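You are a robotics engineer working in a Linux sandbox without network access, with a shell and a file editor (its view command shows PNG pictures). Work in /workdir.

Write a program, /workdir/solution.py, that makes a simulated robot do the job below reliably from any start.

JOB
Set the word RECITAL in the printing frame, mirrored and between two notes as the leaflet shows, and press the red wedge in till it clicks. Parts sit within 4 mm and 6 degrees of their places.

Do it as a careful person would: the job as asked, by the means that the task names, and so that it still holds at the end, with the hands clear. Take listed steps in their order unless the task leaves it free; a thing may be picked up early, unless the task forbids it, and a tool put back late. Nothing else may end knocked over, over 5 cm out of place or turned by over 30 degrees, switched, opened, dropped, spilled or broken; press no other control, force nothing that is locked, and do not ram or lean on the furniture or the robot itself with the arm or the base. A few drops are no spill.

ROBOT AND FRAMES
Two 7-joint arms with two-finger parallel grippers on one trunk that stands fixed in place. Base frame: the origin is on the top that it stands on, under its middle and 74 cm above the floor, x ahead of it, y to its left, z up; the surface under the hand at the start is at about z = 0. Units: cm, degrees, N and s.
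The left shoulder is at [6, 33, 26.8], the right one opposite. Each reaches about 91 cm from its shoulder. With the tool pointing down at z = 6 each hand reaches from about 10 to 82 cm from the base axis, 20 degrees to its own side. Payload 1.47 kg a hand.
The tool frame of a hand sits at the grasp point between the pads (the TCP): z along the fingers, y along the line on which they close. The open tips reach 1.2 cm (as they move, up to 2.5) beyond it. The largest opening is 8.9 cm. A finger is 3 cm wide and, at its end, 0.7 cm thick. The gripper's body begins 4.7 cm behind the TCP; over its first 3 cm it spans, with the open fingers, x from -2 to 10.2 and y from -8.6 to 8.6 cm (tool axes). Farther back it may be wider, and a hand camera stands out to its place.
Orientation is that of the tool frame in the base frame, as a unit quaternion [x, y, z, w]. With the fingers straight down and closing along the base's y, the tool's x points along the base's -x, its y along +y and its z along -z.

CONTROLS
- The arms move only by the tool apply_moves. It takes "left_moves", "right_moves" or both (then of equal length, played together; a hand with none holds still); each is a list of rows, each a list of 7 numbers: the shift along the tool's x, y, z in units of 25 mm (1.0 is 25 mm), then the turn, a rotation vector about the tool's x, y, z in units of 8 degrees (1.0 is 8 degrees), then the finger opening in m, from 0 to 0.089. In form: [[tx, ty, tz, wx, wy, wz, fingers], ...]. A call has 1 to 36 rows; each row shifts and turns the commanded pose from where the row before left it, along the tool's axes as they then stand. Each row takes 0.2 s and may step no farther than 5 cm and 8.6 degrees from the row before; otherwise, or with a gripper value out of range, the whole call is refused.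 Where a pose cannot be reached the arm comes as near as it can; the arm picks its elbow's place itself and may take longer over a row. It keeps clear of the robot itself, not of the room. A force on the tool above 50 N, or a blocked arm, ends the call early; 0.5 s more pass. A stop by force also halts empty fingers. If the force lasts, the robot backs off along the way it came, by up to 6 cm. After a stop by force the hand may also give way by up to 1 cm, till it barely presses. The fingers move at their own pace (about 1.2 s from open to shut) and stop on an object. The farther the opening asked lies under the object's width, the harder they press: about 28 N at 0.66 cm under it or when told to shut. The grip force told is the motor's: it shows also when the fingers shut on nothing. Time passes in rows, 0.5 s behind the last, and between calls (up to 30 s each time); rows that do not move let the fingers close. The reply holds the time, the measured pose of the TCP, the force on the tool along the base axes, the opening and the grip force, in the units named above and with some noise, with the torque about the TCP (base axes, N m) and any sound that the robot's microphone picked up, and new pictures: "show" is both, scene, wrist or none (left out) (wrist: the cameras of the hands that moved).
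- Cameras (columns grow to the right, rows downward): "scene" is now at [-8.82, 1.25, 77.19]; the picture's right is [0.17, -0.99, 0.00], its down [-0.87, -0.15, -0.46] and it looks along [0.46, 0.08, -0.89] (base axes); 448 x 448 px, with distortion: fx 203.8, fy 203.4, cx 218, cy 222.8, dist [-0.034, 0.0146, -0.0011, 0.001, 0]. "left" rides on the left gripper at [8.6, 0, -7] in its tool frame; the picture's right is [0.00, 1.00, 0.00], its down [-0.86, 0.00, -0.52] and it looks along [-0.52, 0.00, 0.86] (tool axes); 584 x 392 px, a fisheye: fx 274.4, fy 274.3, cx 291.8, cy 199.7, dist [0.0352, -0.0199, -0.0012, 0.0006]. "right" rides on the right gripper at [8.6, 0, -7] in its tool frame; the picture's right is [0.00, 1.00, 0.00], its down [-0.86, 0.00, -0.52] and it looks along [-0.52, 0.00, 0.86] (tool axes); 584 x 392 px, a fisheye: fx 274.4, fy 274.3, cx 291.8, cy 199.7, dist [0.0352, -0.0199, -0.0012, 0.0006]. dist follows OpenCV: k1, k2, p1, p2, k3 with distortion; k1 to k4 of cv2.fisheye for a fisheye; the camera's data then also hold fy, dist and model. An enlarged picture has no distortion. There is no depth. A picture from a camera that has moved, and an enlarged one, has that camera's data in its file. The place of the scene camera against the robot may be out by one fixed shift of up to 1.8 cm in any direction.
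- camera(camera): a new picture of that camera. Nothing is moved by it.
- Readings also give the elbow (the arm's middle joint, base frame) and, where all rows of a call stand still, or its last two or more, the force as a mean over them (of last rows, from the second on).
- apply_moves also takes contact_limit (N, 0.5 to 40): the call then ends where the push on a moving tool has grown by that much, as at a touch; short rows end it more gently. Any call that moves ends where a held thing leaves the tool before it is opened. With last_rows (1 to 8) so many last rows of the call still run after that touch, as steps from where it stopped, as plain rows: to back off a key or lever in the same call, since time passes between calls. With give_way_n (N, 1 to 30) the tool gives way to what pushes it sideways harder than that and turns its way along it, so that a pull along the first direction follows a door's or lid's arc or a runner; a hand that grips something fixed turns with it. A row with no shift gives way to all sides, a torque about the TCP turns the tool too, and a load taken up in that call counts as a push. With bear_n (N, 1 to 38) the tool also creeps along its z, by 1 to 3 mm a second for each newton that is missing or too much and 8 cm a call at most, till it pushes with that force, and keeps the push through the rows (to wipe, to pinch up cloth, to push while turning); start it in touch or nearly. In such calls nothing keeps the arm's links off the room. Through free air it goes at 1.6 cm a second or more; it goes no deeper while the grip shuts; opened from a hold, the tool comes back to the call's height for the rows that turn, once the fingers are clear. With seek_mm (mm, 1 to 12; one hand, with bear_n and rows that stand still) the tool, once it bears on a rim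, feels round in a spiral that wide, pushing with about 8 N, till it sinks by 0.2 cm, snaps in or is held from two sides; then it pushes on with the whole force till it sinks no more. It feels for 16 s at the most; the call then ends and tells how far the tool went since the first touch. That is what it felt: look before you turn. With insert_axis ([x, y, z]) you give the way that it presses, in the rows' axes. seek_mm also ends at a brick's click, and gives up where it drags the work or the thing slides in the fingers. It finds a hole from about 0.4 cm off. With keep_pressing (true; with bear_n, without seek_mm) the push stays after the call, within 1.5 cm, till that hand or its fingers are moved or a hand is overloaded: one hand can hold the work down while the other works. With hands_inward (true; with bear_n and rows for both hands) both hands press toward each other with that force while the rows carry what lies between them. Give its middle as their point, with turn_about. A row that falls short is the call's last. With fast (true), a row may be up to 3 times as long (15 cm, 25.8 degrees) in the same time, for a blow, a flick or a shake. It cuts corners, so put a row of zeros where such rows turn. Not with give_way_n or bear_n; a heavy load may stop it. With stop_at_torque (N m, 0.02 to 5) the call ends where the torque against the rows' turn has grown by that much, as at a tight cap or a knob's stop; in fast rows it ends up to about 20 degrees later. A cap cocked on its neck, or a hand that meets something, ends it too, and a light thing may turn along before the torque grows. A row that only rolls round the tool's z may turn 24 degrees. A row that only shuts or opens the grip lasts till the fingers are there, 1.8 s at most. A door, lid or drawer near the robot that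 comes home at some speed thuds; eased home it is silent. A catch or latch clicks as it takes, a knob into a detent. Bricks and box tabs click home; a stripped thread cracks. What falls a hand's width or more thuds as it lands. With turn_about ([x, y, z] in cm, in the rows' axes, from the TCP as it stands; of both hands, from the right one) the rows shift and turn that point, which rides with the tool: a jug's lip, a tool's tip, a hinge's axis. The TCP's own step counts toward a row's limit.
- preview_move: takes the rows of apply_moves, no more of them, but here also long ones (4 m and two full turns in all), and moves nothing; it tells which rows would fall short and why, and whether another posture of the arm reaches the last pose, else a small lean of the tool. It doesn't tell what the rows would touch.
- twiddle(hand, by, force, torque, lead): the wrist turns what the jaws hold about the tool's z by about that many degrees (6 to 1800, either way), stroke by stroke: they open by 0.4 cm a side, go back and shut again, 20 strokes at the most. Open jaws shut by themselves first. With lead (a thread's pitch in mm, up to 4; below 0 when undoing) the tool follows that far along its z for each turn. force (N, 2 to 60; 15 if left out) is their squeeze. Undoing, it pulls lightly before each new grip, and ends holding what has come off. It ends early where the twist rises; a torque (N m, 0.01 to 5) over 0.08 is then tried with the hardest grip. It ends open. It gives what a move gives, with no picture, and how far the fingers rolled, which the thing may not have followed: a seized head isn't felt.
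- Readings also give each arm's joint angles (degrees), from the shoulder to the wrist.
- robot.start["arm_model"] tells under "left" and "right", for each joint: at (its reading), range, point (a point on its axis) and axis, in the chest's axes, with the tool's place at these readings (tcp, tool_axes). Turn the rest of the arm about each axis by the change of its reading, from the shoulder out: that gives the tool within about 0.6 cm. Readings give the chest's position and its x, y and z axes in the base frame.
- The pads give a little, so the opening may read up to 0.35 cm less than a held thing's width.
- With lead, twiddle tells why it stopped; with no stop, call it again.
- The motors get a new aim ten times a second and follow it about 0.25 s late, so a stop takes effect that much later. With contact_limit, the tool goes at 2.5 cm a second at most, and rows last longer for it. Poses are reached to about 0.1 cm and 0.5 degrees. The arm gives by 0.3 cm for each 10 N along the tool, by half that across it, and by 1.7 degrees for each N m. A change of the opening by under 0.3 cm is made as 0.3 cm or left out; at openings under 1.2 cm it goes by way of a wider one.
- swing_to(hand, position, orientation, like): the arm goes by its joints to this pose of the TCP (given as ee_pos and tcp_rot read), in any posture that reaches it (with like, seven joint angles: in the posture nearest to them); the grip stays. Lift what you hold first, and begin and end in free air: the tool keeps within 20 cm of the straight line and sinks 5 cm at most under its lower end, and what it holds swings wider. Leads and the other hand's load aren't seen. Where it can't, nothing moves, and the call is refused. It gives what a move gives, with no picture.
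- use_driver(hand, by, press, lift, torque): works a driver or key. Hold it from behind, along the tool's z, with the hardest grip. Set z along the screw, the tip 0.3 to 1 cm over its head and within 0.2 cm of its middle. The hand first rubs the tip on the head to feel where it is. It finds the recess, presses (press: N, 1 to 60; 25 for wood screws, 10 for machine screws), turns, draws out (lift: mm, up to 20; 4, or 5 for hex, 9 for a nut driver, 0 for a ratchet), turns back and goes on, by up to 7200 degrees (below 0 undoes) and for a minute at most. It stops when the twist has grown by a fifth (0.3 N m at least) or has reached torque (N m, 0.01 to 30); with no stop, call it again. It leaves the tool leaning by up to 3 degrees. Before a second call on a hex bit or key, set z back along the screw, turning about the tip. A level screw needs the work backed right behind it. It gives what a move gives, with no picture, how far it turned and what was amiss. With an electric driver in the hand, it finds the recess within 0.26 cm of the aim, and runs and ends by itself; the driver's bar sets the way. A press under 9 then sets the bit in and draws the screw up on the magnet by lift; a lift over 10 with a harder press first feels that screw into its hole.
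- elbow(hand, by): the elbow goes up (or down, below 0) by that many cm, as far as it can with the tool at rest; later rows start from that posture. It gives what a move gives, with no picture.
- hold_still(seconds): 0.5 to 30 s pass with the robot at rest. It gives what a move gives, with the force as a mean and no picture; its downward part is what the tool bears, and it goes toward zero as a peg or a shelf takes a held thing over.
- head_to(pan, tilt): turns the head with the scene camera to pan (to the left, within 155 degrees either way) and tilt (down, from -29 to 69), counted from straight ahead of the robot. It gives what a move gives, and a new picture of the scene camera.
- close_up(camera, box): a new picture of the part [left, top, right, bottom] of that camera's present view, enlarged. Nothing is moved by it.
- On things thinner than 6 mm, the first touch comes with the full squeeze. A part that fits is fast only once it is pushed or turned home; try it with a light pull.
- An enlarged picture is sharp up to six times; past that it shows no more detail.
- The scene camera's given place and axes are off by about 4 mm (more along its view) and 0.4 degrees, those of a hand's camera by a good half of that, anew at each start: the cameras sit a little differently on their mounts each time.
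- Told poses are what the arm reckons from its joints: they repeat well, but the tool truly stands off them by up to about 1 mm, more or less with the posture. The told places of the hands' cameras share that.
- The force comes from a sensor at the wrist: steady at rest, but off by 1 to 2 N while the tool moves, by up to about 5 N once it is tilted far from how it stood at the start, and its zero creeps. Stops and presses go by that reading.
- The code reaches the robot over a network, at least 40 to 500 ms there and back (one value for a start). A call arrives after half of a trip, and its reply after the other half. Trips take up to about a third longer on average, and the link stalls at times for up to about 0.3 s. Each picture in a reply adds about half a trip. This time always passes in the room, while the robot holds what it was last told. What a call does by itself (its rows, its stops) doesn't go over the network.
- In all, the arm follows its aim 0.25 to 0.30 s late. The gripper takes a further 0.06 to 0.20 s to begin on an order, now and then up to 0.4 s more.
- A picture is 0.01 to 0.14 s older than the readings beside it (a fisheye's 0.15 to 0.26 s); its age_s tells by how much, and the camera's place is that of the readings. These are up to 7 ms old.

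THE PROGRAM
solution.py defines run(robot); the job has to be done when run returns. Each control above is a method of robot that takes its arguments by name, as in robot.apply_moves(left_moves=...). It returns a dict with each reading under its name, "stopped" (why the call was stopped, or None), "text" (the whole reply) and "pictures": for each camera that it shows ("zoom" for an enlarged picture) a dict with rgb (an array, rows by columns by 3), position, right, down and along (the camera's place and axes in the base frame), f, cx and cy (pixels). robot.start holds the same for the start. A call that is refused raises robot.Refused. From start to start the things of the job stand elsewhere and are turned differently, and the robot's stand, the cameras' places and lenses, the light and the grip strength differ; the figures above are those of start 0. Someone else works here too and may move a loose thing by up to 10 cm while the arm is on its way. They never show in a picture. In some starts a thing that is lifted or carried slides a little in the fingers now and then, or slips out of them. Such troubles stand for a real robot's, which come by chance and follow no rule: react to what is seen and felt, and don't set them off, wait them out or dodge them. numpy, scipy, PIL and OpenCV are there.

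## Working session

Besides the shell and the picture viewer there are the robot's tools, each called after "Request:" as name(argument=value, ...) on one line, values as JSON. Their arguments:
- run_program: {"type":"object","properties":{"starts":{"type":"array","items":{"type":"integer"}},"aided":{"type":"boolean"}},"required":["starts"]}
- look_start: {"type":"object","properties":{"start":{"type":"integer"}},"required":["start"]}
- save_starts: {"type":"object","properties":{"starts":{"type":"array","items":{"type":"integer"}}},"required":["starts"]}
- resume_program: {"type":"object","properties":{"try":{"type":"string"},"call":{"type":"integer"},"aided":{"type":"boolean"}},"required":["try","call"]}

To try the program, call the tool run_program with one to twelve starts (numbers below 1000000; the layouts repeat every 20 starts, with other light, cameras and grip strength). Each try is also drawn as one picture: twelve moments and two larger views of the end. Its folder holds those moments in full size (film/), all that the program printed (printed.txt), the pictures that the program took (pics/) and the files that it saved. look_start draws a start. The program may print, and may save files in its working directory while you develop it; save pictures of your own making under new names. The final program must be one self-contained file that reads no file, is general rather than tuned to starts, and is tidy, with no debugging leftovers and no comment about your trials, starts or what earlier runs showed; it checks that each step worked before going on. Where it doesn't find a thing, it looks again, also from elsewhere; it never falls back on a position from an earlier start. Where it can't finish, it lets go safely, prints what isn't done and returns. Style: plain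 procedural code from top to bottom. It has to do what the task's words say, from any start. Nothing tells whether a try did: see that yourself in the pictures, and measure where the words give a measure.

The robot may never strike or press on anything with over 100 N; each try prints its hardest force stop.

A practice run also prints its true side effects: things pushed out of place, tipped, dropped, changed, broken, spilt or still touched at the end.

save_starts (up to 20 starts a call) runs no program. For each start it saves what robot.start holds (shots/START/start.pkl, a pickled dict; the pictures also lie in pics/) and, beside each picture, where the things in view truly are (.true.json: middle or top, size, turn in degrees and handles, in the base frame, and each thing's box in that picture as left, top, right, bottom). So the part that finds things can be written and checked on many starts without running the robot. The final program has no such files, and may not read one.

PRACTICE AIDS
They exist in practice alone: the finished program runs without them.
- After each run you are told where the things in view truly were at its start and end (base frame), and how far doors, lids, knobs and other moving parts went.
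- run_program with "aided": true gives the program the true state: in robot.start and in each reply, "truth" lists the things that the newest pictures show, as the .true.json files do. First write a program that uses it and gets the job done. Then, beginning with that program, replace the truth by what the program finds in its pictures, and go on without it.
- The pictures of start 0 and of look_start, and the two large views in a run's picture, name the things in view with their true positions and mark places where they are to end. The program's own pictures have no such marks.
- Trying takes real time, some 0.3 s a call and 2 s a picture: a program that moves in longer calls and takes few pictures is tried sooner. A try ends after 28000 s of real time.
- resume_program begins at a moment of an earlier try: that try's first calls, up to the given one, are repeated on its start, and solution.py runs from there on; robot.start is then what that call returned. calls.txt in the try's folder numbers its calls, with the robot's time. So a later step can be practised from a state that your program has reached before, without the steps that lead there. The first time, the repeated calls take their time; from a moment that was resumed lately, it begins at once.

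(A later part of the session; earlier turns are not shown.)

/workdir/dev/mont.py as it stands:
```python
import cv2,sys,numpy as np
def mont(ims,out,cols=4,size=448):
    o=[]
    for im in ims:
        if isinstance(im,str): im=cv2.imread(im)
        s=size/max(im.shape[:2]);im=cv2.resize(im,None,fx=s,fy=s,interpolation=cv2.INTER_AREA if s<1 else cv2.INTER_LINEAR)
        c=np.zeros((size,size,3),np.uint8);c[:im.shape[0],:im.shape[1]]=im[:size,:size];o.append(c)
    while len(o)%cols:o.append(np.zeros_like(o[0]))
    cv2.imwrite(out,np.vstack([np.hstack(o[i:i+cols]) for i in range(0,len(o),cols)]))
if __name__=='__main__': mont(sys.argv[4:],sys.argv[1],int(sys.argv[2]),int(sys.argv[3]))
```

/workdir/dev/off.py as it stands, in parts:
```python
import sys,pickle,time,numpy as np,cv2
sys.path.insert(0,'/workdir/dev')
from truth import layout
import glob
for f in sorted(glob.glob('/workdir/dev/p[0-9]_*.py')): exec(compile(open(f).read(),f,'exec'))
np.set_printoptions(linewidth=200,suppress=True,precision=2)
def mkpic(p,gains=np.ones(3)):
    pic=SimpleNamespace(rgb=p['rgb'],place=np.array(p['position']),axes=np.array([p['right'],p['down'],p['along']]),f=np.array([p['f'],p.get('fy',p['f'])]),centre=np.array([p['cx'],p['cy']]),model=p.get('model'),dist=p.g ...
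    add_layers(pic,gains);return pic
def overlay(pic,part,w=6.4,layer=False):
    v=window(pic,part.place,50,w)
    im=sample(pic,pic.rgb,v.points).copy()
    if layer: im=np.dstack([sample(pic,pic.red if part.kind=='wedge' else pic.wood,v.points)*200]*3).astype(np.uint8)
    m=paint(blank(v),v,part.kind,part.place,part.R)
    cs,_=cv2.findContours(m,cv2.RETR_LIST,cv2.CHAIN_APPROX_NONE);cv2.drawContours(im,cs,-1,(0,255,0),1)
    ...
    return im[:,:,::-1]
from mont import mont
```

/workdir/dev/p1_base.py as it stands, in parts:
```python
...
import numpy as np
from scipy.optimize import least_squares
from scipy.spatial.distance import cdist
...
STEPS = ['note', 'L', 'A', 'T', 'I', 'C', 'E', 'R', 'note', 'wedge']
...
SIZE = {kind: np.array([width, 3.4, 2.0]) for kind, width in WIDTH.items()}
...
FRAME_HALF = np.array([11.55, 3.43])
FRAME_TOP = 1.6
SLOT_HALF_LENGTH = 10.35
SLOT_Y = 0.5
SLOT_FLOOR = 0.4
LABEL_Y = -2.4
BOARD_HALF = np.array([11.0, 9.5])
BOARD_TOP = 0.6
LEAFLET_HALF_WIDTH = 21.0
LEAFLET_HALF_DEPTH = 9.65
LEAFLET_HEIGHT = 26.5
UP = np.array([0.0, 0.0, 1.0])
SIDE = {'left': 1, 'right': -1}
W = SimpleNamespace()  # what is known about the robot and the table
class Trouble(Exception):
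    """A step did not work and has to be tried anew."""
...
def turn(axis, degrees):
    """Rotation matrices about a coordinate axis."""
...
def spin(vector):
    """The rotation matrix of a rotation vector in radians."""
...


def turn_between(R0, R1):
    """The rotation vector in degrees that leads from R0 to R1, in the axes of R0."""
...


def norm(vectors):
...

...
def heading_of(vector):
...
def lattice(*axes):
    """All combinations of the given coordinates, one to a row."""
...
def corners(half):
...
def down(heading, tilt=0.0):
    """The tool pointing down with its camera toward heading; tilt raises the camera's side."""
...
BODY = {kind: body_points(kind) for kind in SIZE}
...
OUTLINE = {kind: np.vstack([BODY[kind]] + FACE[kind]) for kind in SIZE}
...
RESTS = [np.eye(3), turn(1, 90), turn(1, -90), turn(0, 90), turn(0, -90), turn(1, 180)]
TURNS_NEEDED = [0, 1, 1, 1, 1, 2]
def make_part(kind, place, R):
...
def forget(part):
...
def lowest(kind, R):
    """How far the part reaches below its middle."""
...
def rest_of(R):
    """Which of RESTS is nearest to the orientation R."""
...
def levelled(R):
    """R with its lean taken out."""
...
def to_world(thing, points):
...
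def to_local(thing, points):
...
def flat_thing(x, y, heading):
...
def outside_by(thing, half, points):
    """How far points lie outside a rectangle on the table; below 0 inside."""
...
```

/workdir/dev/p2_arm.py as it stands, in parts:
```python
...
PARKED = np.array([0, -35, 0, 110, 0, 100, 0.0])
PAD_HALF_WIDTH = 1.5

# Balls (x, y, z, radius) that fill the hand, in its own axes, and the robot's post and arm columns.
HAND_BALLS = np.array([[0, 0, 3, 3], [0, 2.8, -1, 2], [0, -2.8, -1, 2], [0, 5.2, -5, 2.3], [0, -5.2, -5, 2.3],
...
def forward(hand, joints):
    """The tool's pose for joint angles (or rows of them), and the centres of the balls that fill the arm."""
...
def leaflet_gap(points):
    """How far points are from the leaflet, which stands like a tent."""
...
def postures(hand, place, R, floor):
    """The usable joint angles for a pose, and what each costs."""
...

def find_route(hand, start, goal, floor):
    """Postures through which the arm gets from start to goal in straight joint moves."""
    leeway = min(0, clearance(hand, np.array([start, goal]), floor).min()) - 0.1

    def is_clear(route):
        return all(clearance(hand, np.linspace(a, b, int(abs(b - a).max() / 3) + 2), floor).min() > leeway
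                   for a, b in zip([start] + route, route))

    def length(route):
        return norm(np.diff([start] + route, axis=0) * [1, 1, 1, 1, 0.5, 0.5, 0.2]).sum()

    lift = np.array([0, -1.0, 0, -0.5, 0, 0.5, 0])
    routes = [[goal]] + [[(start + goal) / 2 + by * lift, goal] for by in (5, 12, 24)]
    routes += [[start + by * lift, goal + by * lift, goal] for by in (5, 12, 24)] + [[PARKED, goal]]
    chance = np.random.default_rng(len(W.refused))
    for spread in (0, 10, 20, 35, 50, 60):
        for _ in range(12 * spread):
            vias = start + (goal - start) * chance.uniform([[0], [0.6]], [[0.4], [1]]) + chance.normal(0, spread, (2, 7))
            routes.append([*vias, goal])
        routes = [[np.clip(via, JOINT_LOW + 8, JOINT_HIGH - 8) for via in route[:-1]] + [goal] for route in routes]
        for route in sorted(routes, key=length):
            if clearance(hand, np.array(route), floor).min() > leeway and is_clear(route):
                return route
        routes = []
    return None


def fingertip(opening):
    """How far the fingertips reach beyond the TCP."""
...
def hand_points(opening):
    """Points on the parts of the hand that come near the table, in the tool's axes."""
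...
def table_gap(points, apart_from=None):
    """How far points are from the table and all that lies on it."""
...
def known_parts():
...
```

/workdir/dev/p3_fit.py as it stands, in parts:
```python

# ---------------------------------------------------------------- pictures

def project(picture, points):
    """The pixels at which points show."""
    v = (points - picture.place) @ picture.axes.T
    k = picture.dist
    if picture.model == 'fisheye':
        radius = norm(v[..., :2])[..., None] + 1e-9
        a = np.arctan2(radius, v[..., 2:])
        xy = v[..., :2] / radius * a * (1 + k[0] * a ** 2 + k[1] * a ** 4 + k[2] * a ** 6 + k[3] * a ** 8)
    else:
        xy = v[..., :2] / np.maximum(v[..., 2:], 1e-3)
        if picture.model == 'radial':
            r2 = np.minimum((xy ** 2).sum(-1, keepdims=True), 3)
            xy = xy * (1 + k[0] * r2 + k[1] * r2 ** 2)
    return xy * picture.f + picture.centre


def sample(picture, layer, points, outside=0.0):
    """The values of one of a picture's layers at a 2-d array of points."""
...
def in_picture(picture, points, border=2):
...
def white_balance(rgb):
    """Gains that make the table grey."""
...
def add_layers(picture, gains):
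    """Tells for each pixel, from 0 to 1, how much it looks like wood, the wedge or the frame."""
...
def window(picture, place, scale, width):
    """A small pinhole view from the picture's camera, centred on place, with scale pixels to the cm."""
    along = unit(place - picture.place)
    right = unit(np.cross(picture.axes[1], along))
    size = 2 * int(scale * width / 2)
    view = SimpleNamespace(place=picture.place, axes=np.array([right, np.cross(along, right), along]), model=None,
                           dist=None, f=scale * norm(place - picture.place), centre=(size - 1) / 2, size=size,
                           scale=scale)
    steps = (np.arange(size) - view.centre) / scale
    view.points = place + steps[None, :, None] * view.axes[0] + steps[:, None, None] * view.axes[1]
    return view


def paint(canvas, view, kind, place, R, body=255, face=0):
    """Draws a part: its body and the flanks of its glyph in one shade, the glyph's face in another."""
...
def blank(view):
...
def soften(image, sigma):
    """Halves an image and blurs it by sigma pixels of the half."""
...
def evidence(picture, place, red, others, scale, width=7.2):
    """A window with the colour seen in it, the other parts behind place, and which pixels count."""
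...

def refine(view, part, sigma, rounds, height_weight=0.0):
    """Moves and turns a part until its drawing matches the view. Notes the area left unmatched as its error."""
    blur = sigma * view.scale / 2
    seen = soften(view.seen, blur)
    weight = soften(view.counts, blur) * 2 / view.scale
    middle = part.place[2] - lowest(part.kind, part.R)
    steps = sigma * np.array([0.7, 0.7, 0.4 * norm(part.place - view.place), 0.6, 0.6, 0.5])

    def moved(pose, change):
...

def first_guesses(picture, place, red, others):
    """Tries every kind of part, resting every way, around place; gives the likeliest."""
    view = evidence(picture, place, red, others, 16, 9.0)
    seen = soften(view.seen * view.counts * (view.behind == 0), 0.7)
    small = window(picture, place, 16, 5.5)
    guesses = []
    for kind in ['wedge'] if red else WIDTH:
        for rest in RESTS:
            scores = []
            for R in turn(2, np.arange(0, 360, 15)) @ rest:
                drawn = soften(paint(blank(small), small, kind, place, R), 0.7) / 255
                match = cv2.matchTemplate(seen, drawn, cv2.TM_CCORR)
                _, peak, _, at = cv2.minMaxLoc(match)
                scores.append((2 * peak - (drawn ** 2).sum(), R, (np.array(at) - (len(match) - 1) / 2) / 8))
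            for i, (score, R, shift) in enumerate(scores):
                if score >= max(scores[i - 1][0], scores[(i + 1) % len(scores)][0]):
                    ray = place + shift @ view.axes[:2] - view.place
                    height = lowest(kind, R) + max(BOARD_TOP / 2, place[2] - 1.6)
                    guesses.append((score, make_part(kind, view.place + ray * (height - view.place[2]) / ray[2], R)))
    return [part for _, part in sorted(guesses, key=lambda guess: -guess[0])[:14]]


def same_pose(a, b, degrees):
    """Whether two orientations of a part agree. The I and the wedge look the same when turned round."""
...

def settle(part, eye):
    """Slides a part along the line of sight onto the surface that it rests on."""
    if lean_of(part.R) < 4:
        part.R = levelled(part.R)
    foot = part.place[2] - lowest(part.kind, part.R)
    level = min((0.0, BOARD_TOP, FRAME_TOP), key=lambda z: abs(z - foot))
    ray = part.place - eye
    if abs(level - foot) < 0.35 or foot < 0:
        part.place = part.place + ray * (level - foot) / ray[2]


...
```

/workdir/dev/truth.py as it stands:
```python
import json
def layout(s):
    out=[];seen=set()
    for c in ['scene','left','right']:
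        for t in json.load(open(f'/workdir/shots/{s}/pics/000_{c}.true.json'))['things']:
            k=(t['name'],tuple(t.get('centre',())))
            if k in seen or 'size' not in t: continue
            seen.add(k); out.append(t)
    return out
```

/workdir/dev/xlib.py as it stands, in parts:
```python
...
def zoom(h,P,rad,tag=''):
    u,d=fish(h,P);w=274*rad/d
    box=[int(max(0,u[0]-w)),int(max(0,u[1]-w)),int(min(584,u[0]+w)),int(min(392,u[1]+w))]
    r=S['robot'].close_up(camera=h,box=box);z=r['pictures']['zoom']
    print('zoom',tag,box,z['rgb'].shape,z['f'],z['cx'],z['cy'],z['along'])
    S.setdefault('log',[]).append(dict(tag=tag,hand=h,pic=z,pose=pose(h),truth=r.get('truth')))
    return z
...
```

```bash
cd /workdir; python3 - <<'E'
s=open('dev/p3_fit.py').read()
s=s.replace('''def project(picture, points):
    """The pixels at which points show."""
    v = (points - picture.place) @ picture.axes.T
    k = picture.dist
    if picture.model == 'fisheye':
        radius = norm(v[..., :2])[..., None] + 1e-9
        a = np.arctan2(radius, v[..., 2:])
        xy = v[..., :2] / radius * a * (1 + k[0] * a ** 2 + k[1] * a ** 4 + k[2] * a ** 6 + k[3] * a ** 8)
    else:
        xy = v[..., :2] / np.maximum(v[..., 2:], 1e-3)
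        if picture.model == 'radial':
            r2 = np.minimum((xy ** 2).sum(-1, keepdims=True), 3)
            xy = xy * (1 + k[0] * r2 + k[1] * r2 ** 2)
    return xy * picture.f + picture.centre
''','''def project(picture, points):
    """The pixels at which points show."""
    v = (points - picture.place) @ picture.axes.T
    if picture.fisheye is None:
        return v[..., :2] / np.maximum(v[..., 2:], 1e-3) * picture.f + picture.centre
    radius = np.hypot(v[..., :1], v[..., 1:2]) + 1e-9
    angle = np.minimum(np.arctan2(radius, v[..., 2:]), 1.5)
    bent = angle * np.polyval([*picture.fisheye[::-1], 1], angle ** 2)
    return v[..., :2] / radius * bent * picture.f + picture.centre
''')
s=s.replace('''    view = SimpleNamespace(place=picture.place, axes=np.array([right, np.cross(along, right), along]), model=None,
                           dist=None, f=scale * norm(place - picture.place), centre=(size - 1) / 2, size=size,
                           scale=scale)''','''    view = SimpleNamespace(place=picture.place, axes=np.array([right, np.cross(along, right), along]), fisheye=None,
                           f=scale * norm(place - picture.place), centre=(size - 1) / 2, size=size, scale=scale)''')
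a=s.index('def refine(');b=s.index('def first_guesses')
s=s[:a]+'''def refine(view, part, sigma, rounds, shifts=None, turns=None, height_weight=0.0):
    """Shifts and turns a part, along and about the given axes or all, until its drawing matches the view.

    Its error is then the area left unmatched, and its misfit the share of that on and around itself.
    """
    blur = sigma * view.scale / 2
    seen = soften(view.seen, blur)
    weight = soften(view.counts, blur) * 2 / view.scale
    height = part.place[2] - lowest(part.kind, part.R)
    if shifts is None:
        shifts = view.axes * [[1], [1], [0.5 * norm(part.place - view.place)]]
    steps = 0.65 * sigma * block_diag(shifts, view.axes if turns is None else turns)

    def moved(pose, change):
        return pose[0] + change[:3], spin(change[3:]) @ pose[1]

    def residual(pose):
        drawn = soften(paint(view.behind.copy(), view, part.kind, *pose), blur) / 255
        risen = pose[0][2] - lowest(part.kind, pose[1]) - height
        return np.append((drawn - seen) * weight, height_weight * risen)

    pose = part.place, part.R
    now = residual(pose)
    for _ in range(rounds):
        slopes = np.array([residual(moved(pose, step)) - residual(moved(pose, -step)) for step in steps]) / 2
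        normal = slopes @ slopes.T
        change = -np.linalg.solve(normal + (2e-4 * np.trace(normal) + 1e-9) * np.eye(len(steps)), slopes @ now)
        trials = [moved(pose, np.clip(change * gain, -5, 5) @ steps) for gain in (0.5, 1.0, 2.0)]
        results = [residual(trial) for trial in trials]
        best = int(np.argmin([result @ result for result in results]))
        gained = now @ now - results[best] @ results[best]
        if gained > 0:
            pose, now = trials[best], results[best]
        if gained < 0.004 * (now @ now):
            break
    fitted = make_part(part.kind, *pose)
    fitted.error = now @ now
    shape = paint(blank(view), view, part.kind, *pose, 255, 255)
    near = soften(shape, 0.05 * view.scale) > 10
    fitted.misfit = (now[:-1][near.ravel()] ** 2).sum() / max((shape > 0).sum() / view.scale ** 2, 0.1)
    if not shape.any() or view.counts[shape > 0].mean() < 0.4:
        fitted.misfit = 1.0
    return fitted


'''+s[b:]
s=s.replace("height = lowest(kind, R) + max(BOARD_TOP / 2, place[2] - 1.6)","height = lowest(kind, R) + level")
s=s.replace("    guesses = []\n    for kind in ['wedge']","    level = np.mean(levels_near(place))\n    guesses = []\n    for kind in ['wedge']")
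a=s.index('def settle(')
s=s[:a]+'''def levels_near(place):
    """The heights of the surfaces that a part at place may be resting on."""
    points = place + lattice((-2, 0, 2), (-2, 0, 2), [0])
    levels = np.zeros(len(points))
    for board in W.boards:
        levels[outside_by(board, BOARD_HALF, points) < 0] = BOARD_TOP
    levels[outside_by(W.frame, FRAME_HALF, points) < 0] = FRAME_TOP
    in_slot = (abs(to_local(W.frame, place)[:2] - [0, SLOT_Y]) < [SLOT_HALF_LENGTH, 1.7]).all()
    return sorted(set(levels)) + [SLOT_FLOOR] * int(in_slot)


def lowered(part, R, level, eye):
    """A part slid along the line of sight until it rests, with the orientation R, on a level."""
    ray = part.place - eye
    return make_part(part.kind, eye + ray * (level + lowest(part.kind, R) - eye[2]) / ray[2], R)


def settle(view, part):
    """The part lying flat, unless it matches the view clearly better when it leans."""
    levels = levels_near(part.place)
    flats = [refine(view, lowered(part, levelled(part.R), level, view.place), 0.05, 5, np.eye(3)[:2], [UP])
             for level in levels]
    flat = min(flats, key=lambda fitted: fitted.error)
    if flat.error < part.error + (0.3 if len(levels) == 1 else 0.04):
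        return flat
    foot = part.place[2] - lowest(part.kind, part.R)
    level = min(levels, key=lambda z: abs(z - foot))
    if foot < level + 0.35:
        part.place = lowered(part, part.R, level, view.place).place
    return part


def recognise(picture, place, red):
    """The part that shows near place, or None."""
    others = [part for part in known_parts() if part.in_row or norm(part.place - place) > 2]
    guesses = first_guesses(picture, place, red, others)
    coarse = evidence(picture, guesses[0].place, red, others, 24)
    guesses = sorted([refine(coarse, part, 0.13, 7, height_weight=0.5) for part in guesses], key=lambda p: p.error)
    distinct = [part for i, part in enumerate(guesses) if not any(same_pose(part, g, 25) for g in guesses[:i])]
    fine = evidence(picture, guesses[0].place, red, others, 64, 6.4)
    weight = (norm(place - picture.place) / 50) ** 2
    finalists = [settle(fine, refine(fine, part, 0.05, 8, height_weight=weight)) for part in distinct[:4]]
    best = min(finalists, key=lambda part: part.error)
    lead = min([part.error for part in finalists if not same_pose(part, best, 25)], default=9.0) - best.error
    best.sure = best.misfit < 0.06 and lead > (0.015 if red else 0.2)
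    return best if best.misfit < 0.12 else None
'''
open('dev/p3_fit.py','w').write(s)
s=open('dev/p1_base.py').read()
s=s.replace("from scipy.optimize","from scipy.linalg import block_diag\nfrom scipy.optimize")
s=s.replace("LABEL_Y = -2.4\n","LABEL_Y = -2.4\nLABEL_HALF = np.array([3.05, 0.7])\n")
open('dev/p1_base.py','w').write(s)
s=open('dev/p2_arm.py').read()
s=s.replace("PAD_HALF_WIDTH = 1.5\n","PAD_HALF_WIDTH = 1.5\nCRUISE = 4.6  # the hand and what it holds stay above this height on their way\n")
open('dev/p2_arm.py','w').write(s)
s=open('dev/off.py').read()
s=s.replace("model=p.get('model'),dist=p.get('dist'))","fisheye=p.get('dist') if p.get('model')=='fisheye' else None)")
open('dev/off.py','w').write(s)
E
cat > dev/p4_move.py <<'E'

# ---------------------------------------------------------------- moving

def do(control, **arguments):
    """Calls one of the robot's controls and keeps its readings."""
    reply = getattr(W.robot, control)(**arguments)
    W.now.update(reply)
    return reply


def tool(hand):
    return np.array(W.now[hand + '_ee_pos'], float), Rotation.from_quat(W.now[hand + '_tcp_rot']).as_matrix()


def joints_of(hand):
    return np.array(W.now[hand + '_joint angles'], float)


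def rows_to(hand, place, R, step):
    """Rows that lead the tool straight to a pose, in steps of at most step."""
    start, R0 = tool(hand)
    rotation = turn_between(R0, R)
    count = int(max(norm(place - start) / step, norm(rotation) / 5)) + 1
    shifts = [(place - start) @ R0 @ spin(np.radians(rotation) * i / count) for i in range(count)]
    return [np.r_[shift / count / 2.5, rotation / count / 8, W.opening[hand] / 100].tolist() for shift in shifts]


def glide(hand, place, R, step=1.5, **options):
    """Moves the tool straight to a pose; tells whether it got there."""
    rows = rows_to(hand, place, R, step)
    for first in range(0, len(rows), 36):
        if do('apply_moves', **{hand + '_moves': rows[first:first + 36]}, **options)['stopped']:
            return False
    return norm(tool(hand)[0] - place) < 0.3


def check_reach(hand, place, R):
    """Makes sure that the arm can glide from its present posture to a pose."""
    preview = W.robot.preview_move(**{hand + '_moves': rows_to(hand, place, R, 1.5)})
    if 'every row is in reach' not in preview['text']:
        W.refused.append((hand, joints_of(hand)))
        raise Trouble('the arm does not get there from this posture')


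def set_fingers(hand, opening):
    if abs(opening - W.opening[hand]) > 0.05:
        W.opening[hand] = opening
        do('apply_moves', **{hand + '_moves': [[0, 0, 0, 0, 0, 0, float(opening) / 100]]})


def rise(hand, height):
    """Takes the tool straight up, if it is below a height."""
    place, R = tool(hand)
    if place[2] < height - 0.5:
        glide(hand, np.array([*place[:2], height]), R)


def follow(hand, route):
    """Swings the arm through postures, in short stretches; tells whether the robot accepted them all."""
    for via in route:
        start = joints_of(hand)
        count = int((abs(via - start) / [50, 50, 50, 50, 60, 60, 150]).max()) + 1
        for joints in np.linspace(start, via, count + 1)[1:]:
            place, R, _ = forward(hand, joints)
            try:
                reply = do('swing_to', hand=hand, position=place.tolist(), like=joints.tolist(),
                           orientation=Rotation.from_matrix(R).as_quat().tolist())
            except W.robot.Refused:
                W.refused.append((hand, joints))
                return False
            if reply['stopped']:
                raise Trouble('the arm was stopped on its way: ' + reply['stopped'])
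    return True


def travel(hand, goal, floor=CRUISE):
    """Takes an arm to a posture, after parking the other one."""
    if W.working not in (None, hand):
        park(W.working)
    W.working = hand
    for attempt in range(3):
        if abs(goal - joints_of(hand)).max() < 1:
            return
        route = find_route(hand, joints_of(hand), goal, floor, attempt > 0)
        if route and follow(hand, route):
            return
    W.refused.append((hand, goal))
    raise Trouble('the arm found no way')


def park(hand, floor=CRUISE):
    travel(hand, PARKED, floor)
    W.working = None


def cheapest_posture(hand, place, R, floor=CRUISE):
    """The cost and the joint angles of the best posture for a pose, or None."""
    joints, costs = postures(hand, place, R, floor)
    if not len(joints):
        return None
    costs = costs + norm(joints - joints_of(hand)) / 200
    return costs.min(), joints[costs.argmin()]
E
cat > dev/p5_see.py <<'E'

# ---------------------------------------------------------------- looking

CAMERA_PLACE = np.array([8.6, 0, -7])
CAMERA_AXES = np.array([[0, 1, 0], [-0.857, 0, -0.515], [-0.515, 0, 0.857]])


def remounted(picture, mount):
    """The place and axes of a picture's camera, put right by a shift and a turn in its own axes."""
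    return picture.place + mount[:3] @ picture.axes, spin(np.radians(mount[3:])) @ picture.axes


def as_picture(hand, raw):
    picture = SimpleNamespace(rgb=raw['rgb'], place=np.array(raw['position'], float),
                              axes=np.array([raw['right'], raw['down'], raw['along']], float),
                              f=np.array([raw['f'], raw.get('fy', raw['f'])]), centre=np.array([raw['cx'], raw['cy']]),
                              fisheye=raw['dist'] if raw.get('model') == 'fisheye' else None)
    picture.place, picture.axes = remounted(picture, W.mount[hand])
    if hand not in W.gains:
        W.gains[hand] = white_balance(picture.rgb)
    add_layers(picture, W.gains[hand])
    return picture


def wide_picture(hand):
    W.lens[hand] = as_picture(hand, do('camera', camera=hand)['pictures'][hand])
    return W.lens[hand]


def close_picture(hand, place, width=9.5):
    """An enlarged picture of what lies around place."""
    tcp, R = tool(hand)
    lens = SimpleNamespace(**{**vars(W.lens[hand]), 'place': tcp + R @ CAMERA_PLACE, 'axes': CAMERA_AXES @ R.T})
    size = np.array(lens.rgb.shape[1::-1])
    side = int(np.clip(lens.f[0] * width / norm(place - lens.place), 98, size.min()))
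    corner = np.clip(project(lens, place) - side / 2, 0, size - side).astype(int)
    return as_picture(hand, do('close_up', camera=hand, box=[*corner.tolist(), *(corner + side).tolist()])['pictures']['zoom'])


def aim(hands, place, distance, heading, tilts=(0, 15, -15, 30), floor=CRUISE):
    """Points one of the hands' cameras at place, if possible from the side of heading; gives that hand."""
    options = []
    for hand in hands:
        for off, tilt in lattice(np.arange(-180, 180, 30), tilts):
            R = down(heading + off, tilt)
            found = cheapest_posture(hand, place - R @ (distance * CAMERA_AXES[2] + CAMERA_PLACE), R, floor)
            if found:
                options.append((found[0] + abs(off) / 15 + abs(tilt) / 10, hand, found[1]))
    if not options:
        raise Trouble('no camera can look there')
    _, hand, joints = min(options, key=lambda option: option[0])
    travel(hand, joints, floor)
    return hand


# ---------------------------------------------------------------- finding the frame, the boards and the leaflet

def rim(half, z):
    """Points round a level rectangle."""
    return np.vstack([lattice(np.linspace(-0.9, 0.9, 7) * half[0], (-half[1], half[1]), [z]),
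                      lattice((-half[0], half[0]), np.linspace(-0.8, 0.8, 4) * half[1], [z])])


def locate(picture, layer, inside, outside, xs, ys, headings):
    """Finds a thing on the table by a layer that is high at its inside points and low at its outside points."""
    points = np.vstack([inside, outside])
    weights = np.r_[np.full(len(inside), 1 / len(inside)), np.full(len(outside), -1 / len(outside))]
    step, swivel = xs[1] - xs[0], headings[1] - headings[0]
    for _ in range(3):
        spots = lattice(xs, ys, [0])
        scores = np.array([sample(picture, layer, spots[:, None] + points @ turn(2, h).T) @ weights for h in headings])
        k, i = np.unravel_index(scores.argmax(), scores.shape)
        thing = flat_thing(*spots[i, :2], headings[k])
        step, swivel, around = step / 3, swivel / 3, np.arange(-4, 5)
        xs, ys, headings = spots[i, 0] + around * step, spots[i, 1] + around * step, headings[k] + around * swivel
    thing.score = scores.max()
    return thing


def locate_frame(picture):
    """The frame is blue but for the label on its front wall."""
    inside = np.vstack([rim(FRAME_HALF - 0.5, FRAME_TOP), lattice(range(-8, 9, 2), [-1.2, 1.2], [FRAME_TOP])])
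    outside = np.vstack([rim(FRAME_HALF + 0.6, FRAME_TOP), rim(FRAME_HALF + 1.5, FRAME_TOP)])
    frame = locate(picture, picture.blue, inside, outside, np.arange(8, 46, 1.2), np.arange(-30, 40, 1.2),
                   np.arange(0, 180, 6.0))
    label = lattice(np.linspace(-2.5, 2.5, 11), [LABEL_Y - 0.4, LABEL_Y - 0.1], [FRAME_TOP])
    front, back = sample(picture, picture.blue, to_world(frame, [label, label * [1, -1, 1]])).mean(1)
    if front > back:
        frame.R = frame.R @ turn(2, 180)
    return frame if frame.score > 0.3 and abs(front - back) > 0.25 else None


def darkness(picture):
    return np.clip(1 - picture.light / np.percentile(picture.light, 70), 0, 0.6)


def locate_boards(picture):
    """A dark board lies on either side of the frame."""
    inside = np.vstack([rim(BOARD_HALF - inset, BOARD_TOP) for inset in (0.4, 1.5, 5)])
    outside = np.vstack([rim(BOARD_HALF + outset, BOARD_TOP) for outset in (0.4, 1.5)])
    boards = [locate(picture, darkness(picture), inside, outside, np.arange(15, 46, 1.5),
                     W.frame.place[1] + side * np.arange(12, 42, 1.5), np.arange(-30, 31, 5.0)) for side in (1, -1)]
    return [board for board in boards if board.score > 0.12]


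def locate_leaflet(picture):
    """The leaflet stands behind the work and has two dark drawings of the frame near its foot."""
    def on_face(us, zs):
        u, z = lattice(us, zs).T
        return np.column_stack([u, LEAFLET_HALF_DEPTH * (z / LEAFLET_HEIGHT - 1), z])

    inside = on_face([-9.8, -7, -4, -1, 2.6, 5.4, 8, 12, 15, 18.2], [4.4, 5.4, 6.6])
    outside = np.vstack([on_face(range(-12, 20, 3), [1, 2.2]), on_face([-12.8, -11.6, 3.9, 19.8], [4, 5.5, 7]),
                         on_face(range(-9, 20, 4), [8.8])])
    leaflet = locate(picture, darkness(picture), inside, outside, np.arange(46, 72, 1.0),
                     W.frame.place[1] + np.arange(-25, 26, 1.0), np.arange(-114, -65, 4.0))
    return leaflet if leaflet.score > 0.2 else None


def frame_edges(picture, frame, reach):
    """Points of the frame's outline, up to reach from where expected: ray, outward normal, distance and height."""
    offsets = np.arange(-reach - 0.3, reach + 0.3, 0.02)
    edges = []
    for axis, sign in ((0, 1), (0, -1), (1, 1), (1, -1)):
        normal, length = sign * np.eye(3)[axis], FRAME_HALF[1 - axis] - 0.5
        z = FRAME_TOP if to_local(frame, picture.place) @ normal < FRAME_HALF[axis] else 0.0
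        line = normal * FRAME_HALF[axis] + z * UP + np.arange(-length, length, 0.2)[:, None] * np.eye(3)[1 - axis]
        points = to_world(frame, line[:, None] + offsets[:, None] * normal)
        light = cv2.blur(sample(picture, picture.light, points), (3, 1))
        blue, wood = sample(picture, picture.blue, points), sample(picture, picture.wood + picture.red, points)
        slope = (light[:, 19:-11] - light[:, 11:-19]) * (blue[:, :-30] > 0.5) * (blue + wood < 0.3)[:, 30:]
        for i in np.flatnonzero((slope.max(1) > 15) & in_picture(picture, points, 4).all(1)):
            crest = np.maximum(slope[i] - 0.6 * slope[i].max(), 0)
            ray = picture.axes @ (crest @ points[i, 15:-15] / crest.sum() - picture.place)
            edges.append([*ray, *normal, FRAME_HALF[axis], z])
    return np.reshape(edges, (-1, 8))


def edge_errors(picture, edges, frame, mount):
    """By how much edge points miss the frame's outline."""
    eye, axes = remounted(picture, mount)
    rays = edges[:, :3] @ axes
    points = eye + rays * ((edges[:, 7] - eye[2]) / rays[:, 2])[:, None]
    return (to_local(frame, points) * edges[:, 3:6]).sum(1) - edges[:, 6]


def fit_frame(pictures, frame, mount_doubt=1e-4):
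    """The frame fitted to its outline in some pictures, or None; and the shift and turn of the camera's mount."""
    start = np.array([*frame.place[:2], heading_of(frame.R[:, 0]), 0, 0, 0, 0, 0, 0])
    doubt = np.r_[1, 1, 5, np.full(6, mount_doubt)]

    def errors(change):
        values = start + change * doubt
        return np.concatenate([edge_errors(picture, points, flat_thing(*values[:3]), values[3:])
                               for picture, points in zip(pictures, edges)])

    change = np.zeros(9)
    for reach, scale in ((0.9, 0.15), (0.6, 0.04)):
        edges = [frame_edges(picture, frame, reach) for picture in pictures]
        if min(len(points) for points in edges) < 50:
            return None, None
        change = least_squares(lambda c: np.r_[errors(c), 0.1 * c], change, loss='cauchy', f_scale=scale).x
        frame = flat_thing(*(start + change * doubt)[:3])
    frame.misses = abs(errors(change))
    if (frame.misses < 0.08).mean() < 0.6:
        return None, None
    return frame, (change * doubt)[3:]


def adopt_frame(frame):
    """Takes a new place of the frame, and with it of the parts that are set."""
    for part in W.row:
        part.place, part.R = to_world(frame, to_local(W.frame, part.place)), frame.R @ W.frame.R.T @ part.R
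    W.frame = frame


OVERVIEWS = [((36, 5, 0), 180), ((36, -12, 0), 150), ((36, 20, 0), 210), ((28, 0, 0), 90), ((28, 10, 0), 270)]


def find_layout():
    """Looks down on the table from high up until the frame, the leaflet and the boards are found."""
    for place, heading in OVERVIEWS:
        hand = aim(['left'], np.array(place), 52, heading, [10], LEAFLET_HEIGHT + 3)
        picture = wide_picture(hand)
        W.frame = locate_frame(picture)
        W.leaflet = W.frame and locate_leaflet(picture)
        if W.leaflet:
            W.boards = locate_boards(picture)
            W.middle = np.mean([thing.place[1] for thing in [W.frame] + W.boards])
            return hand, picture
    raise Trouble('the frame and the leaflet were not found')


def find_frame(hand):
    """Looks for the frame anew."""
    for place, heading in OVERVIEWS:
        aim([hand], np.array(place), 52, heading, [10])
        frame = locate_frame(wide_picture(hand))
        if frame:
            return adopt_frame(frame)
    raise Trouble('the frame was not found')


def calibrate(hand):
    """Measures the frame from three sides, which also tells how the hand's camera really sits."""
    for _ in range(3):
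        pictures = []
        for distance, side in ((30, 90), (21, 0), (21, 180)):
            aim([hand], to_world(W.frame, FRAME_TOP * UP), distance, heading_of(W.frame.R[:, 0]) + side, [0])
            pictures.append(wide_picture(hand))
        frame, mount = fit_frame(pictures, W.frame, 0.25)
        if frame:
            W.mount[hand] = W.mount[hand] + mount
            return adopt_frame(frame)
        find_frame(hand)
    raise Trouble('the frame could not be measured')


# ---------------------------------------------------------------- finding the parts

def unexplained(picture):
    """The places at which wood or red shows that nothing known accounts for, and whether each is red."""
    known = np.zeros(picture.rgb.shape[:2], np.uint8)
    for part in known_parts():
        paint(known, picture, part.kind, part.place, part.R, 1, 1)
    label = to_world(W.frame, np.column_stack([corners(LABEL_HALF) + [0, LABEL_Y], np.full(4, FRAME_TOP)]))
    cv2.fillConvexPoly(known, cv2.convexHull(np.rint(project(picture, label)).astype(np.int32)), 1)
    free = 1 - cv2.dilate(known, np.ones((5, 5))).astype(np.float32)
    xs, ys = np.arange(-6, 60, 0.2), W.middle + np.arange(-58, 58, 0.2)
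    points = lattice(xs, ys, [1.8]).reshape(len(xs), len(ys), 3)
    found = []
    for red in (False, True):
        mask = (sample(picture, free * (picture.red if red else picture.wood), points) > 0.5).astype(np.uint8)
        for operation, size in ((cv2.MORPH_CLOSE, 7), (cv2.MORPH_OPEN, 5)):
            mask = cv2.morphologyEx(mask, operation, cv2.getStructuringElement(cv2.MORPH_ELLIPSE, (size, size)))
        _, _, stats, centres = cv2.connectedComponentsWithStats(mask)
        for (_, _, width, height, area), (j, i) in zip(stats[1:], centres[1:]):
            place = points[int(i), int(j)]
            sight_line = np.linspace(place, picture.place, 60)
            if area > 55 and max(width, height) < 50 and leaflet_gap(sight_line).min() > 0.3:
                found.append((place, red))
    return found


def examine(hand, place, red):
    """Makes out the part at place in an enlarged picture and notes it; gives it, or None."""
    part = recognise(close_picture(hand, place), place, red)
    if part:
        W.loose = [other for other in W.loose if norm(other.place - part.place) > 1.8] + [part]
    return part


def survey(hand, picture=None):
    """Notes the parts in a camera's view that are not known yet; gives the places that stay in doubt."""
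    doubtful = []
    for place, red in unexplained(picture or wide_picture(hand)):
        if all(norm(part.place - place) > 1.5 for part in known_parts()) and not examine(hand, place, red):
            doubtful.append((place, red))
    return doubtful


def look_closer(place, red, heading):
    try:
        return examine(aim(SIDE, place, 24, heading), place, red)
    except Trouble:
        return None


def find(kind):
    """A loose part of a kind. If none is known, looks where one was lost, then all over the table."""
    def candidates():
        return [part for part in W.loose if part.kind == kind]

    areas = [np.array([x, W.middle + y, 0.0]) for x in (32, 12) for y in (0, 25, -25, 42, -42)]
    if W.last_seen is not None:
        areas = [W.last_seen * [1, 1, 0]] * 2 + sorted(areas, key=lambda area: norm(area - W.last_seen))
    for number, area in enumerate(areas * 2):
        if candidates():
            break
        heading = 180 + 135 * number
        try:
            doubtful = survey(aim(SIDE, area, 38, heading))
        except Trouble:
            continue
        unsure = [(part.place, part.kind == 'wedge') for part in W.loose if not part.sure]
        for place, red in doubtful + unsure:
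            if not candidates() and red == (kind == 'wedge') and norm(place - area) < 25:
                look_closer(place, red, heading + 90)
    if not candidates():
        raise LookupError(f'the {kind} was not found')
    return max(reversed(candidates()), key=lambda part: part.sure)
E
cat > dev/p6_plan.py <<'E'

# ---------------------------------------------------------------- planning grips

HOVER = 8.2  # the height of the fingertips from which they go down to a part or a place
PAD_INSET = 0.2  # the pads end this far from a part's left face, clear of its neighbour in the row
OPEN_BY = 1.3


def tool_for(held, place, R):
    """The tool's pose that puts a held part, given in the tool's axes, in a pose."""
    R_tool = R @ held.R.T
    return place - R_tool @ held.place, R_tool


def slot_pose(kind, gap=0.0):
    """The pose of the next part in the slot, a gap to the right of its place."""
    x = sum(SIZE[part.kind][0] for part in W.row) - SLOT_HALF_LENGTH + gap + SIZE[kind][0] / 2
    return to_world(W.frame, [x, SLOT_Y, SLOT_FLOOR + SIZE[kind][2] / 2]), W.frame.R


def hover_over(place, R, way=UP):
    """The tool's place, back along a way, from which it comes down to a pose."""
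    return place + way * max(3, (HOVER - place[2] - 3 * R[2, 2]) / way[2])


def is_free(place, R, way, opening, part=None):
    """Whether the hand gets down to a pose without touching anything but the part."""
    points = place + hand_points(opening) @ R.T
    return table_gap(np.vstack([points + back * way for back in (0, 1.5, 3)]), part).min() > 0.04


def reach(hand, place, R, way=UP):
    """The cost and the joint angles of the best posture from which to come down to a pose, or None."""
    low, low_costs = postures(hand, place, R, -9)
    high, high_costs = postures(hand, hover_over(place, R, way), R, CRUISE) if len(low) else (low, None)
    if not len(high):
        return None
    apart = cdist(high, low)
    costs = np.where(apart < 55, low_costs + apart / 25, np.inf).min(1) + high_costs
    costs += norm(high - joints_of(hand)) / 100
    return (costs.min(), high[costs.argmin()]) if np.isfinite(costs.min()) else None


def make_grip(part, offset, axes, width, up, rest, cost):
    """A grip given in the part's axes. It is to leave the part in a rest, or in the slot if that is None."""
    return SimpleNamespace(place=to_world(part, offset), R=part.R @ axes, width=width, way=part.R @ up, rest=rest,
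                           held=make_part(part.kind, -np.array(offset) @ axes, axes.T), cost=cost)


def setting_grips(part):
    """Grips on an upright part's front and back, so high that it can go straight into the slot."""
    size = SIZE[part.kind]
    for half_turn in (0, 180) if part.kind in ('I', 'wedge') else (0,):
        twin = make_part(part.kind, part.place, part.R @ turn(2, half_turn))
        for heading, shallower in lattice((0, 180), (0, 0.15)):
            depth = (1.0 if part.kind == 'wedge' else 0.7) - shallower
            aside = 0 if part.kind == 'wedge' else PAD_HALF_WIDTH + PAD_INSET - size[0] / 2
            offset = [aside, 0, size[2] / 2 - depth + fingertip(size[1])]
            yield make_grip(twin, offset, down(heading), size[1], UP, None, 30 * shallower)


def leaning_grips(part, toward, angles, rest):
    """Grips with the hand leaning toward one of the part's level axes, its pads clear of the old and new ground."""
    up = RESTS[rest_of(part.R)][2]
    closing = np.cross(up, toward)
    points = OUTLINE[part.kind]
    width, middle = np.ptp(points @ closing), ((points @ closing).max() + (points @ closing).min()) / 2
    for angle, side, margin in lattice(angles, (1, -1), (0.25, 0.55)):
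        back = np.cos(np.radians(angle)) * up + np.sin(np.radians(angle)) * toward
        axes = np.column_stack([np.cross(back, side * closing), side * closing, -back])
        tip = middle * closing
        for ground in [up] if rest[2] @ up else [up, toward]:
            tip = tip + ground * max(-0.2, (points @ ground).min() + margin + PAD_HALF_WIDTH * abs(axes[:, 0] @ ground))
        if ((BODY[part.kind] - tip) @ back).max() > 0.4:
            cost = 6 * margin + 2 * (1 - abs(closing[1])) + (angle / 20 if rest[2] @ up else abs(angle - 45) / 10)
            yield make_grip(part, tip + fingertip(width) * back, axes, width, up, rest, cost)


def useful_grips(part):
    """Grips that bring a part on: into the slot, or by a quarter turn nearer to upright."""
    now = rest_of(part.R)
    if now == 0:
        return list(setting_grips(part))
    return [grip for rest, needed in zip(RESTS, TURNS_NEEDED) if needed == TURNS_NEEDED[now] - 1
            for grip in leaning_grips(part, rest[2], (25, 30, 35, 55, 60, 65), rest)]


def carrying_grips(part):
    """Grips that take a part, resting as it does, to a handier place."""
    rest = RESTS[rest_of(part.R)]
    return [grip for toward in (rest[0], -rest[0], rest[1], -rest[1])
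            for grip in leaning_grips(part, toward, (0, 18, 35, 50), rest)]


def workable(part, grips):
    """Those of the grips that an arm can take, each with its hand and posture, the best first."""
    plans = []
    for grip in grips:
        if grip.way[2] < 0.6 or not is_free(grip.place, grip.R, grip.way, grip.width + OPEN_BY, part):
            continue
        for hand in SIDE:
            start = reach(hand, grip.place, grip.R, grip.way)
            end = start and (reach(hand, *tool_for(grip.held, *slot_pose(part.kind))) if grip.rest is None else [0])
            if end:
                plans.append(SimpleNamespace(**{**vars(grip), 'hand': hand, 'joints': start[1],
                                                'cost': grip.cost + start[0] + end[0]}))
    return sorted(plans, key=lambda plan: plan.cost)


def free_spots(hand):
    """Level places with room around them, the handiest first."""
    spots = lattice(np.arange(16, 44, 2), W.middle + np.arange(-44, 45, 2), [0])
    room = np.minimum(outside_by(W.frame, FRAME_HALF, spots), leaflet_gap(spots) - 3)
    for place in [part.place for part in known_parts()] + W.blocked:
        room = np.minimum(room, norm(spots[:, :2] - place[:2]) - 2)
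    for board in W.boards:
        beyond = outside_by(board, BOARD_HALF, spots)
        spots[beyond < 0, 2] = BOARD_TOP
        room[abs(beyond) < 3.2] = 0
    costs = norm(spots - [34, 18 * SIDE[hand], 0]) / 4 - np.minimum(room, 8)
    return spots[room > 3.5][np.argsort(costs[room > 3.5])]


def find_stage(hand, held, width, rest):
    """Where to put a held part down in a rest so that it can be brought on: its pose there, and the posture."""
    for spot in free_spots(hand)[:60:4]:
        options = []
        for R in turn(2, np.arange(0, 360, 30)) @ rest:
            staged = make_part(held.kind, spot + lowest(held.kind, R) * UP, R)
            pose = tool_for(held, staged.place, R)
            found = is_free(pose[0] + 0.3 * UP, pose[1], UP, width + OPEN_BY) and reach(hand, *pose)
            if found:
                options.append((found[0], staged, found[1]))
        for _, staged, joints in sorted(options, key=lambda option: option[0])[:5]:
            if workable(staged, useful_grips(staged)):
                return staged, joints
    return None


def make_plan(part):
    """The grip by which a part is taken next."""
    for grips in (useful_grips, carrying_grips):
        for plan in workable(part, grips(part))[:4]:
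            if plan.rest is None or find_stage(plan.hand, plan.held, plan.width, plan.rest):
                return plan
    return None
E
python3 - <<'E'
s=open('/workdir/dev/p2_arm.py').read()
s=s.replace('''def find_route(hand, start, goal, floor):
    """Postures through which the arm gets from start to goal in straight joint moves."""''','''def find_route(hand, start, goal, floor, roundabout):
    """Postures through which the arm gets from start to goal in straight joint moves, or None."""''')
s=s.replace("for spread in (0, 10, 20, 35, 50, 60):","for spread in (0, 10, 20, 35, 50, 60)[2 * roundabout:]:\n        if spread:\n            routes = []")
s=s.replace("                return route\n        routes = []\n","                return route\n")
open('/workdir/dev/p2_arm.py','w').write(s)
E
cat > /tmp/t2.py <<'E'
exec(open('/workdir/dev/off.py').read())
KN={'music':'note','red':'wedge'}
def world(s):
    L=layout(s)
    g=lambda n:[t for t in L if n in t['name']]
    W.frame=flat_thing(*g('frame')[0]['centre'][:2],g('frame')[0]['yaw'])
    W.leaflet=flat_thing(*g('leaflet')[0]['centre'][:2],g('leaflet')[0]['yaw'])
    W.boards=[flat_thing(*t['centre'][:2],t['yaw']+90) for t in g('board')]
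    W.middle=W.frame.place[1];W.refused=[];W.row=[];W.loose=[];W.blocked=[]
    W.now={h+'_joint angles':PARKED for h in SIDE}
    for t in L:
        n=t['name'].split()
        k=KN.get(n[0]) or (n[1].upper() if n[0]=='letter' else None)
        if not k: continue
        R=turn(2,t['yaw'])
        if t['tilt']>45: R=R@turn(1,90)
        z=t['foot_top_z'][0]+lowest(k,R)
        if 3<t['tilt']%90<87: z=0.6+lowest(k,R)
        W.loose.append(make_part(k,[*t['centre'][:2],z],R))
if __name__=='__main__':
  for s in map(int,sys.argv[1:]):
    world(s)
    print('layout',s,W.frame.place)
    for k in STEPS:
        c=[p for p in W.loose if p.kind==k]
        if not c:
            print('  ',k,'not in truth');p=make_part(k,*slot_pose(k));p.in_row=True;W.row.append(p);continue
        part=c[0];txt=''
        t0=time.time()
        for it in range(4):
            plan=make_plan(part)
            if not plan: txt+=' NO PLAN %s'%part.place;break
            h=plan.hand
            r=find_route(h,PARKED,plan.joints,CRUISE,False)
            txt+=' | %s %s c%.1f tilt%.0f q%s r%s'%(h[0],'set' if plan.rest is None else 'flip' if rest_of(plan.rest)!=rest_of(part.R) else 'CARRY',plan.cost,np.degrees(np.arcsin(plan.R[2,0])),plan.joints.astype(int),r and len(r))
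            forget(part)
            if plan.rest is None:
                q=reach(h,*tool_for(plan.held,*slot_pose(k)))[1]
                r=find_route(h,plan.joints,q,CRUISE,False);txt+=' slot %s r%s'%(q.astype(int),r and len(r));break
            part,q=find_stage(h,plan.held,plan.width,plan.rest);W.loose.append(part)
            r=find_route(h,plan.joints,q,CRUISE,False);txt+=' stage %s r%s'%(part.place,r and len(r))
        forget(part)
        p=make_part(k,*slot_pose(k));p.in_row=True;W.row.append(p)
        print('  ',k,'%.1fs'%(time.time()-t0),c[0].place[:2],txt)
E
python3 /tmp/t2.py 0 1 2
```

```text
layout 0 [22.4  5.3  0. ]
   note 0.1s [36.5 28.7]  | l set c9.9 tilt0 q[  9 -21  -3 159  -1  42 -60] r1 slot [ 37 -27   7 163   5  44 111] r1
   L 0.1s [ 18.5 -11.8]  | l set c10.0 tilt0 q[ 53   7  20 128  -3  44 -18] r1 slot [ 34 -26  14 162   9  43 111] r1
   A 0.1s [37.9 22.9]  | l set c8.7 tilt0 q[ 18 -14   0 153   0  41 -27] r1 slot [ 48 -23   3 160   1  42 -60] r1
   T 0.1s [19.8 36.3]  | r set c14.4 tilt0 q[ 67  61  29  45 -26  77  66] r3 slot [ 57   3   9 133   0  42  -3] r3
   I 0.1s [38.3 37.4]  | l set c8.9 tilt0 q[ -8 -15   3 154   1  41 -63] r1 slot [ 49 -16  10 154   4  41 -54] r1
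   C 0.7s [ 40.  -18.3]  | r CARRY c9.0 tilt-18 q[ 11 -12   5 154  31  33  93] r1 stage [32.  -6.7  1. ] r1 | r set c8.8 tilt0 q[ 44  -9   0 148   0  41 -15] r1 slot [ 32  -3  33 140   2  41  -6] r1
   E 0.1s [ 20.  -20.8]  | l set c13.1 tilt0 q[ 61  23  16 107  -8  50  12] r1 slot [ 24 -15  39 150  14  42 123] r1
   R 0.1s [21.9 24.4]  | r set c10.4 tilt0 q[65 30 11 95 -6 54 18] r1 slot [ 34 -12  31 149   9  41 -12] r1
   note 0.1s [ 28.7 -16.3]  | l set c10.1 tilt0 q[ 46  21  19 110  -9  49 -36] r1 slot [ 61  -5   7 144   1  41 138] r1
   wedge 1.7s [ 26.9 -23.8]  | r CARRY c6.0 tilt-18 q[ 20 -21  -1 157   5  61  15] r1 stage [ 32.  -18.7   1.4] r1 | l flip c8.0 tilt-25 q[ 66  32   7  93 -31  64 -60] r1 stage [36.  15.3  1.7] r2 | l set c8.5 tilt0 q[ 16 -12  14 151   4  41 -63] r1 slot [ 52  -4  17 142   2  41 -42] r1
layout 1 [16.5 -8.5  0. ]
   note 0.1s [26.5 25. ]  | r set c11.7 tilt0 q[ 59  35  12  87  -8  57 -90] r1 slot [ 86 -13 -13 151  -4  41 -21] r1
   L 0.1s [ 22.  -33.4]  | l set c19.1 tilt0 q[ 65  51  21  61 -17  69  81] r3 slot [  0 -32  72 146  40  51 141] r2
   A 0.1s [35.1 23.6]  | l set c9.8 tilt0 q[ 14 -21   3 159   1  42 129] r1 slot [ 64  -6   9 145   1  41  -9] r1
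   T 0.8s [ 3.  21.2]  | l CARRY c13.9 tilt-35 q[121 -38  22 171  -5  74 -33] r3 stage [34.  17.5  1. ] r3 | l set c9.8 tilt0 q[ 31 -17  -1 155   0  41 -30] r1 slot [ 27  -2  46 139   2  41  -9] r1
   I 0.1s [30.7  5.1]  | l set c8.8 tilt0 q[ 44  -6   5 145   0  41 -48] r1 slot [ 61   3  13 134  -1  42  -6] r1
   C 0.1s [ 30.7 -32.5]  | r set c12.3 tilt0 q[  0 -37   2 169   1  47  72] r1 slot [ 52 -35  13 167  10  46 -42] r1
   E 0.0s [ 29.2 -44. ]  | r set c12.7 tilt0 q[-21 -35  -5 168  -4  46 -30] r1 slot [ 50 -40  12 171  10  49 -45] r1
   R 0.1s [19.5 23.4]  | r set c14.5 tilt0 q[ 63  27  15 100  -8  53 -24] r1 slot [ 26 -53  36 172  33  59 -66] r1
   note 0.0s [ 30.7 -26.9]  | r set c21.4 tilt0 q[ 10 -35   2 168   1  46 -60] r1 slot [ 94 -68 -48 173 -46  73  -9] r1
   wedge 0.7s [ 15.8 -25.4]  | r flip c8.2 tilt-35 q[ 48 -28  12 165  -6  75 -18] r1 stage [ 30.  -18.5   1.7] r1 | l set c8.5 tilt0 q[ 55  26  10 102  -6  52   9] r1 slot [ 58  18  18 114  -8  48   0] r1
layout 2 [30.8 -2.7  0. ]
   note 0.1s [39.  12.2]  | r set c8.0 tilt0 q[ 45  23   8 105  -4  50 -57] r1 slot [ 18   5  22 131  -3  43  45] r1
   L 0.2s [ 22.5 -34.1]  | l set c10.5 tilt0 q[ 70  52   9  57  -7  69 -63] r3 slot [ 33  11  15 123  -4  45  51] r3
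   A 0.1s [40.3 24.8]  | l set c12.6 tilt0 q[ 49 -14 -36 150 -13  42 -48] r1 slot [ 42   9   8 126  -1  44  51] r1
   T 0.0s [16.2 20.5]  | l set c20.5 tilt0 q[   6  -26   32  159 -159  -44   15] r1 slot [  39    6   13  130   -2   43 -126] r1
   I 0.1s [34.5 22.3]  | l set c8.4 tilt0 q[ 19 -24   1 161   0  43   3] r1 slot [ 29   3  26 133  -2  42  57] r1
   C 0.0s [ 42.3 -33.8]  | r set c8.7 tilt0 q[ 11  -9 -12 148  -3  41  96] r1 slot [ 36  -7  15 145   2  41  51] r1
   E 0.0s [ 39.8 -38.1]  | r set c10.2 tilt0 q[  16  -14  -26  151   -9   41 -114] r1 slot [ 44  -9  11 148   2  41  54] r1
   R 0.1s [27.1 27.2]  | r set c12.8 tilt0 q[ 62  40  12  78  -9  61 -27] r3 slot [  26  -13   31  150   10   41 -129] r1
   note 0.7s [ 36.8 -21.8]  | r CARRY c7.3 tilt0 q[ 20 -16   0 155   0  41  15] r1 stage [ 36.  -14.7   1. ] r1 | l set c8.7 tilt0 q[ 44  24  14 105  -7  51   3] r1 slot [ 42  -3  23 141   2  41  63] r1
   wedge 0.7s [ 31.9 -22.5]  | r flip c5.9 tilt-25 q[ 27  -5   2 143 -10  65 -18] r1 stage [ 34.  -16.7   1.7] r2 | l set c8.8 tilt0 q[ 47  26  14 101  -8  52   6] r1 slot [ 36  -4  30 142   3  41  63] r1
```

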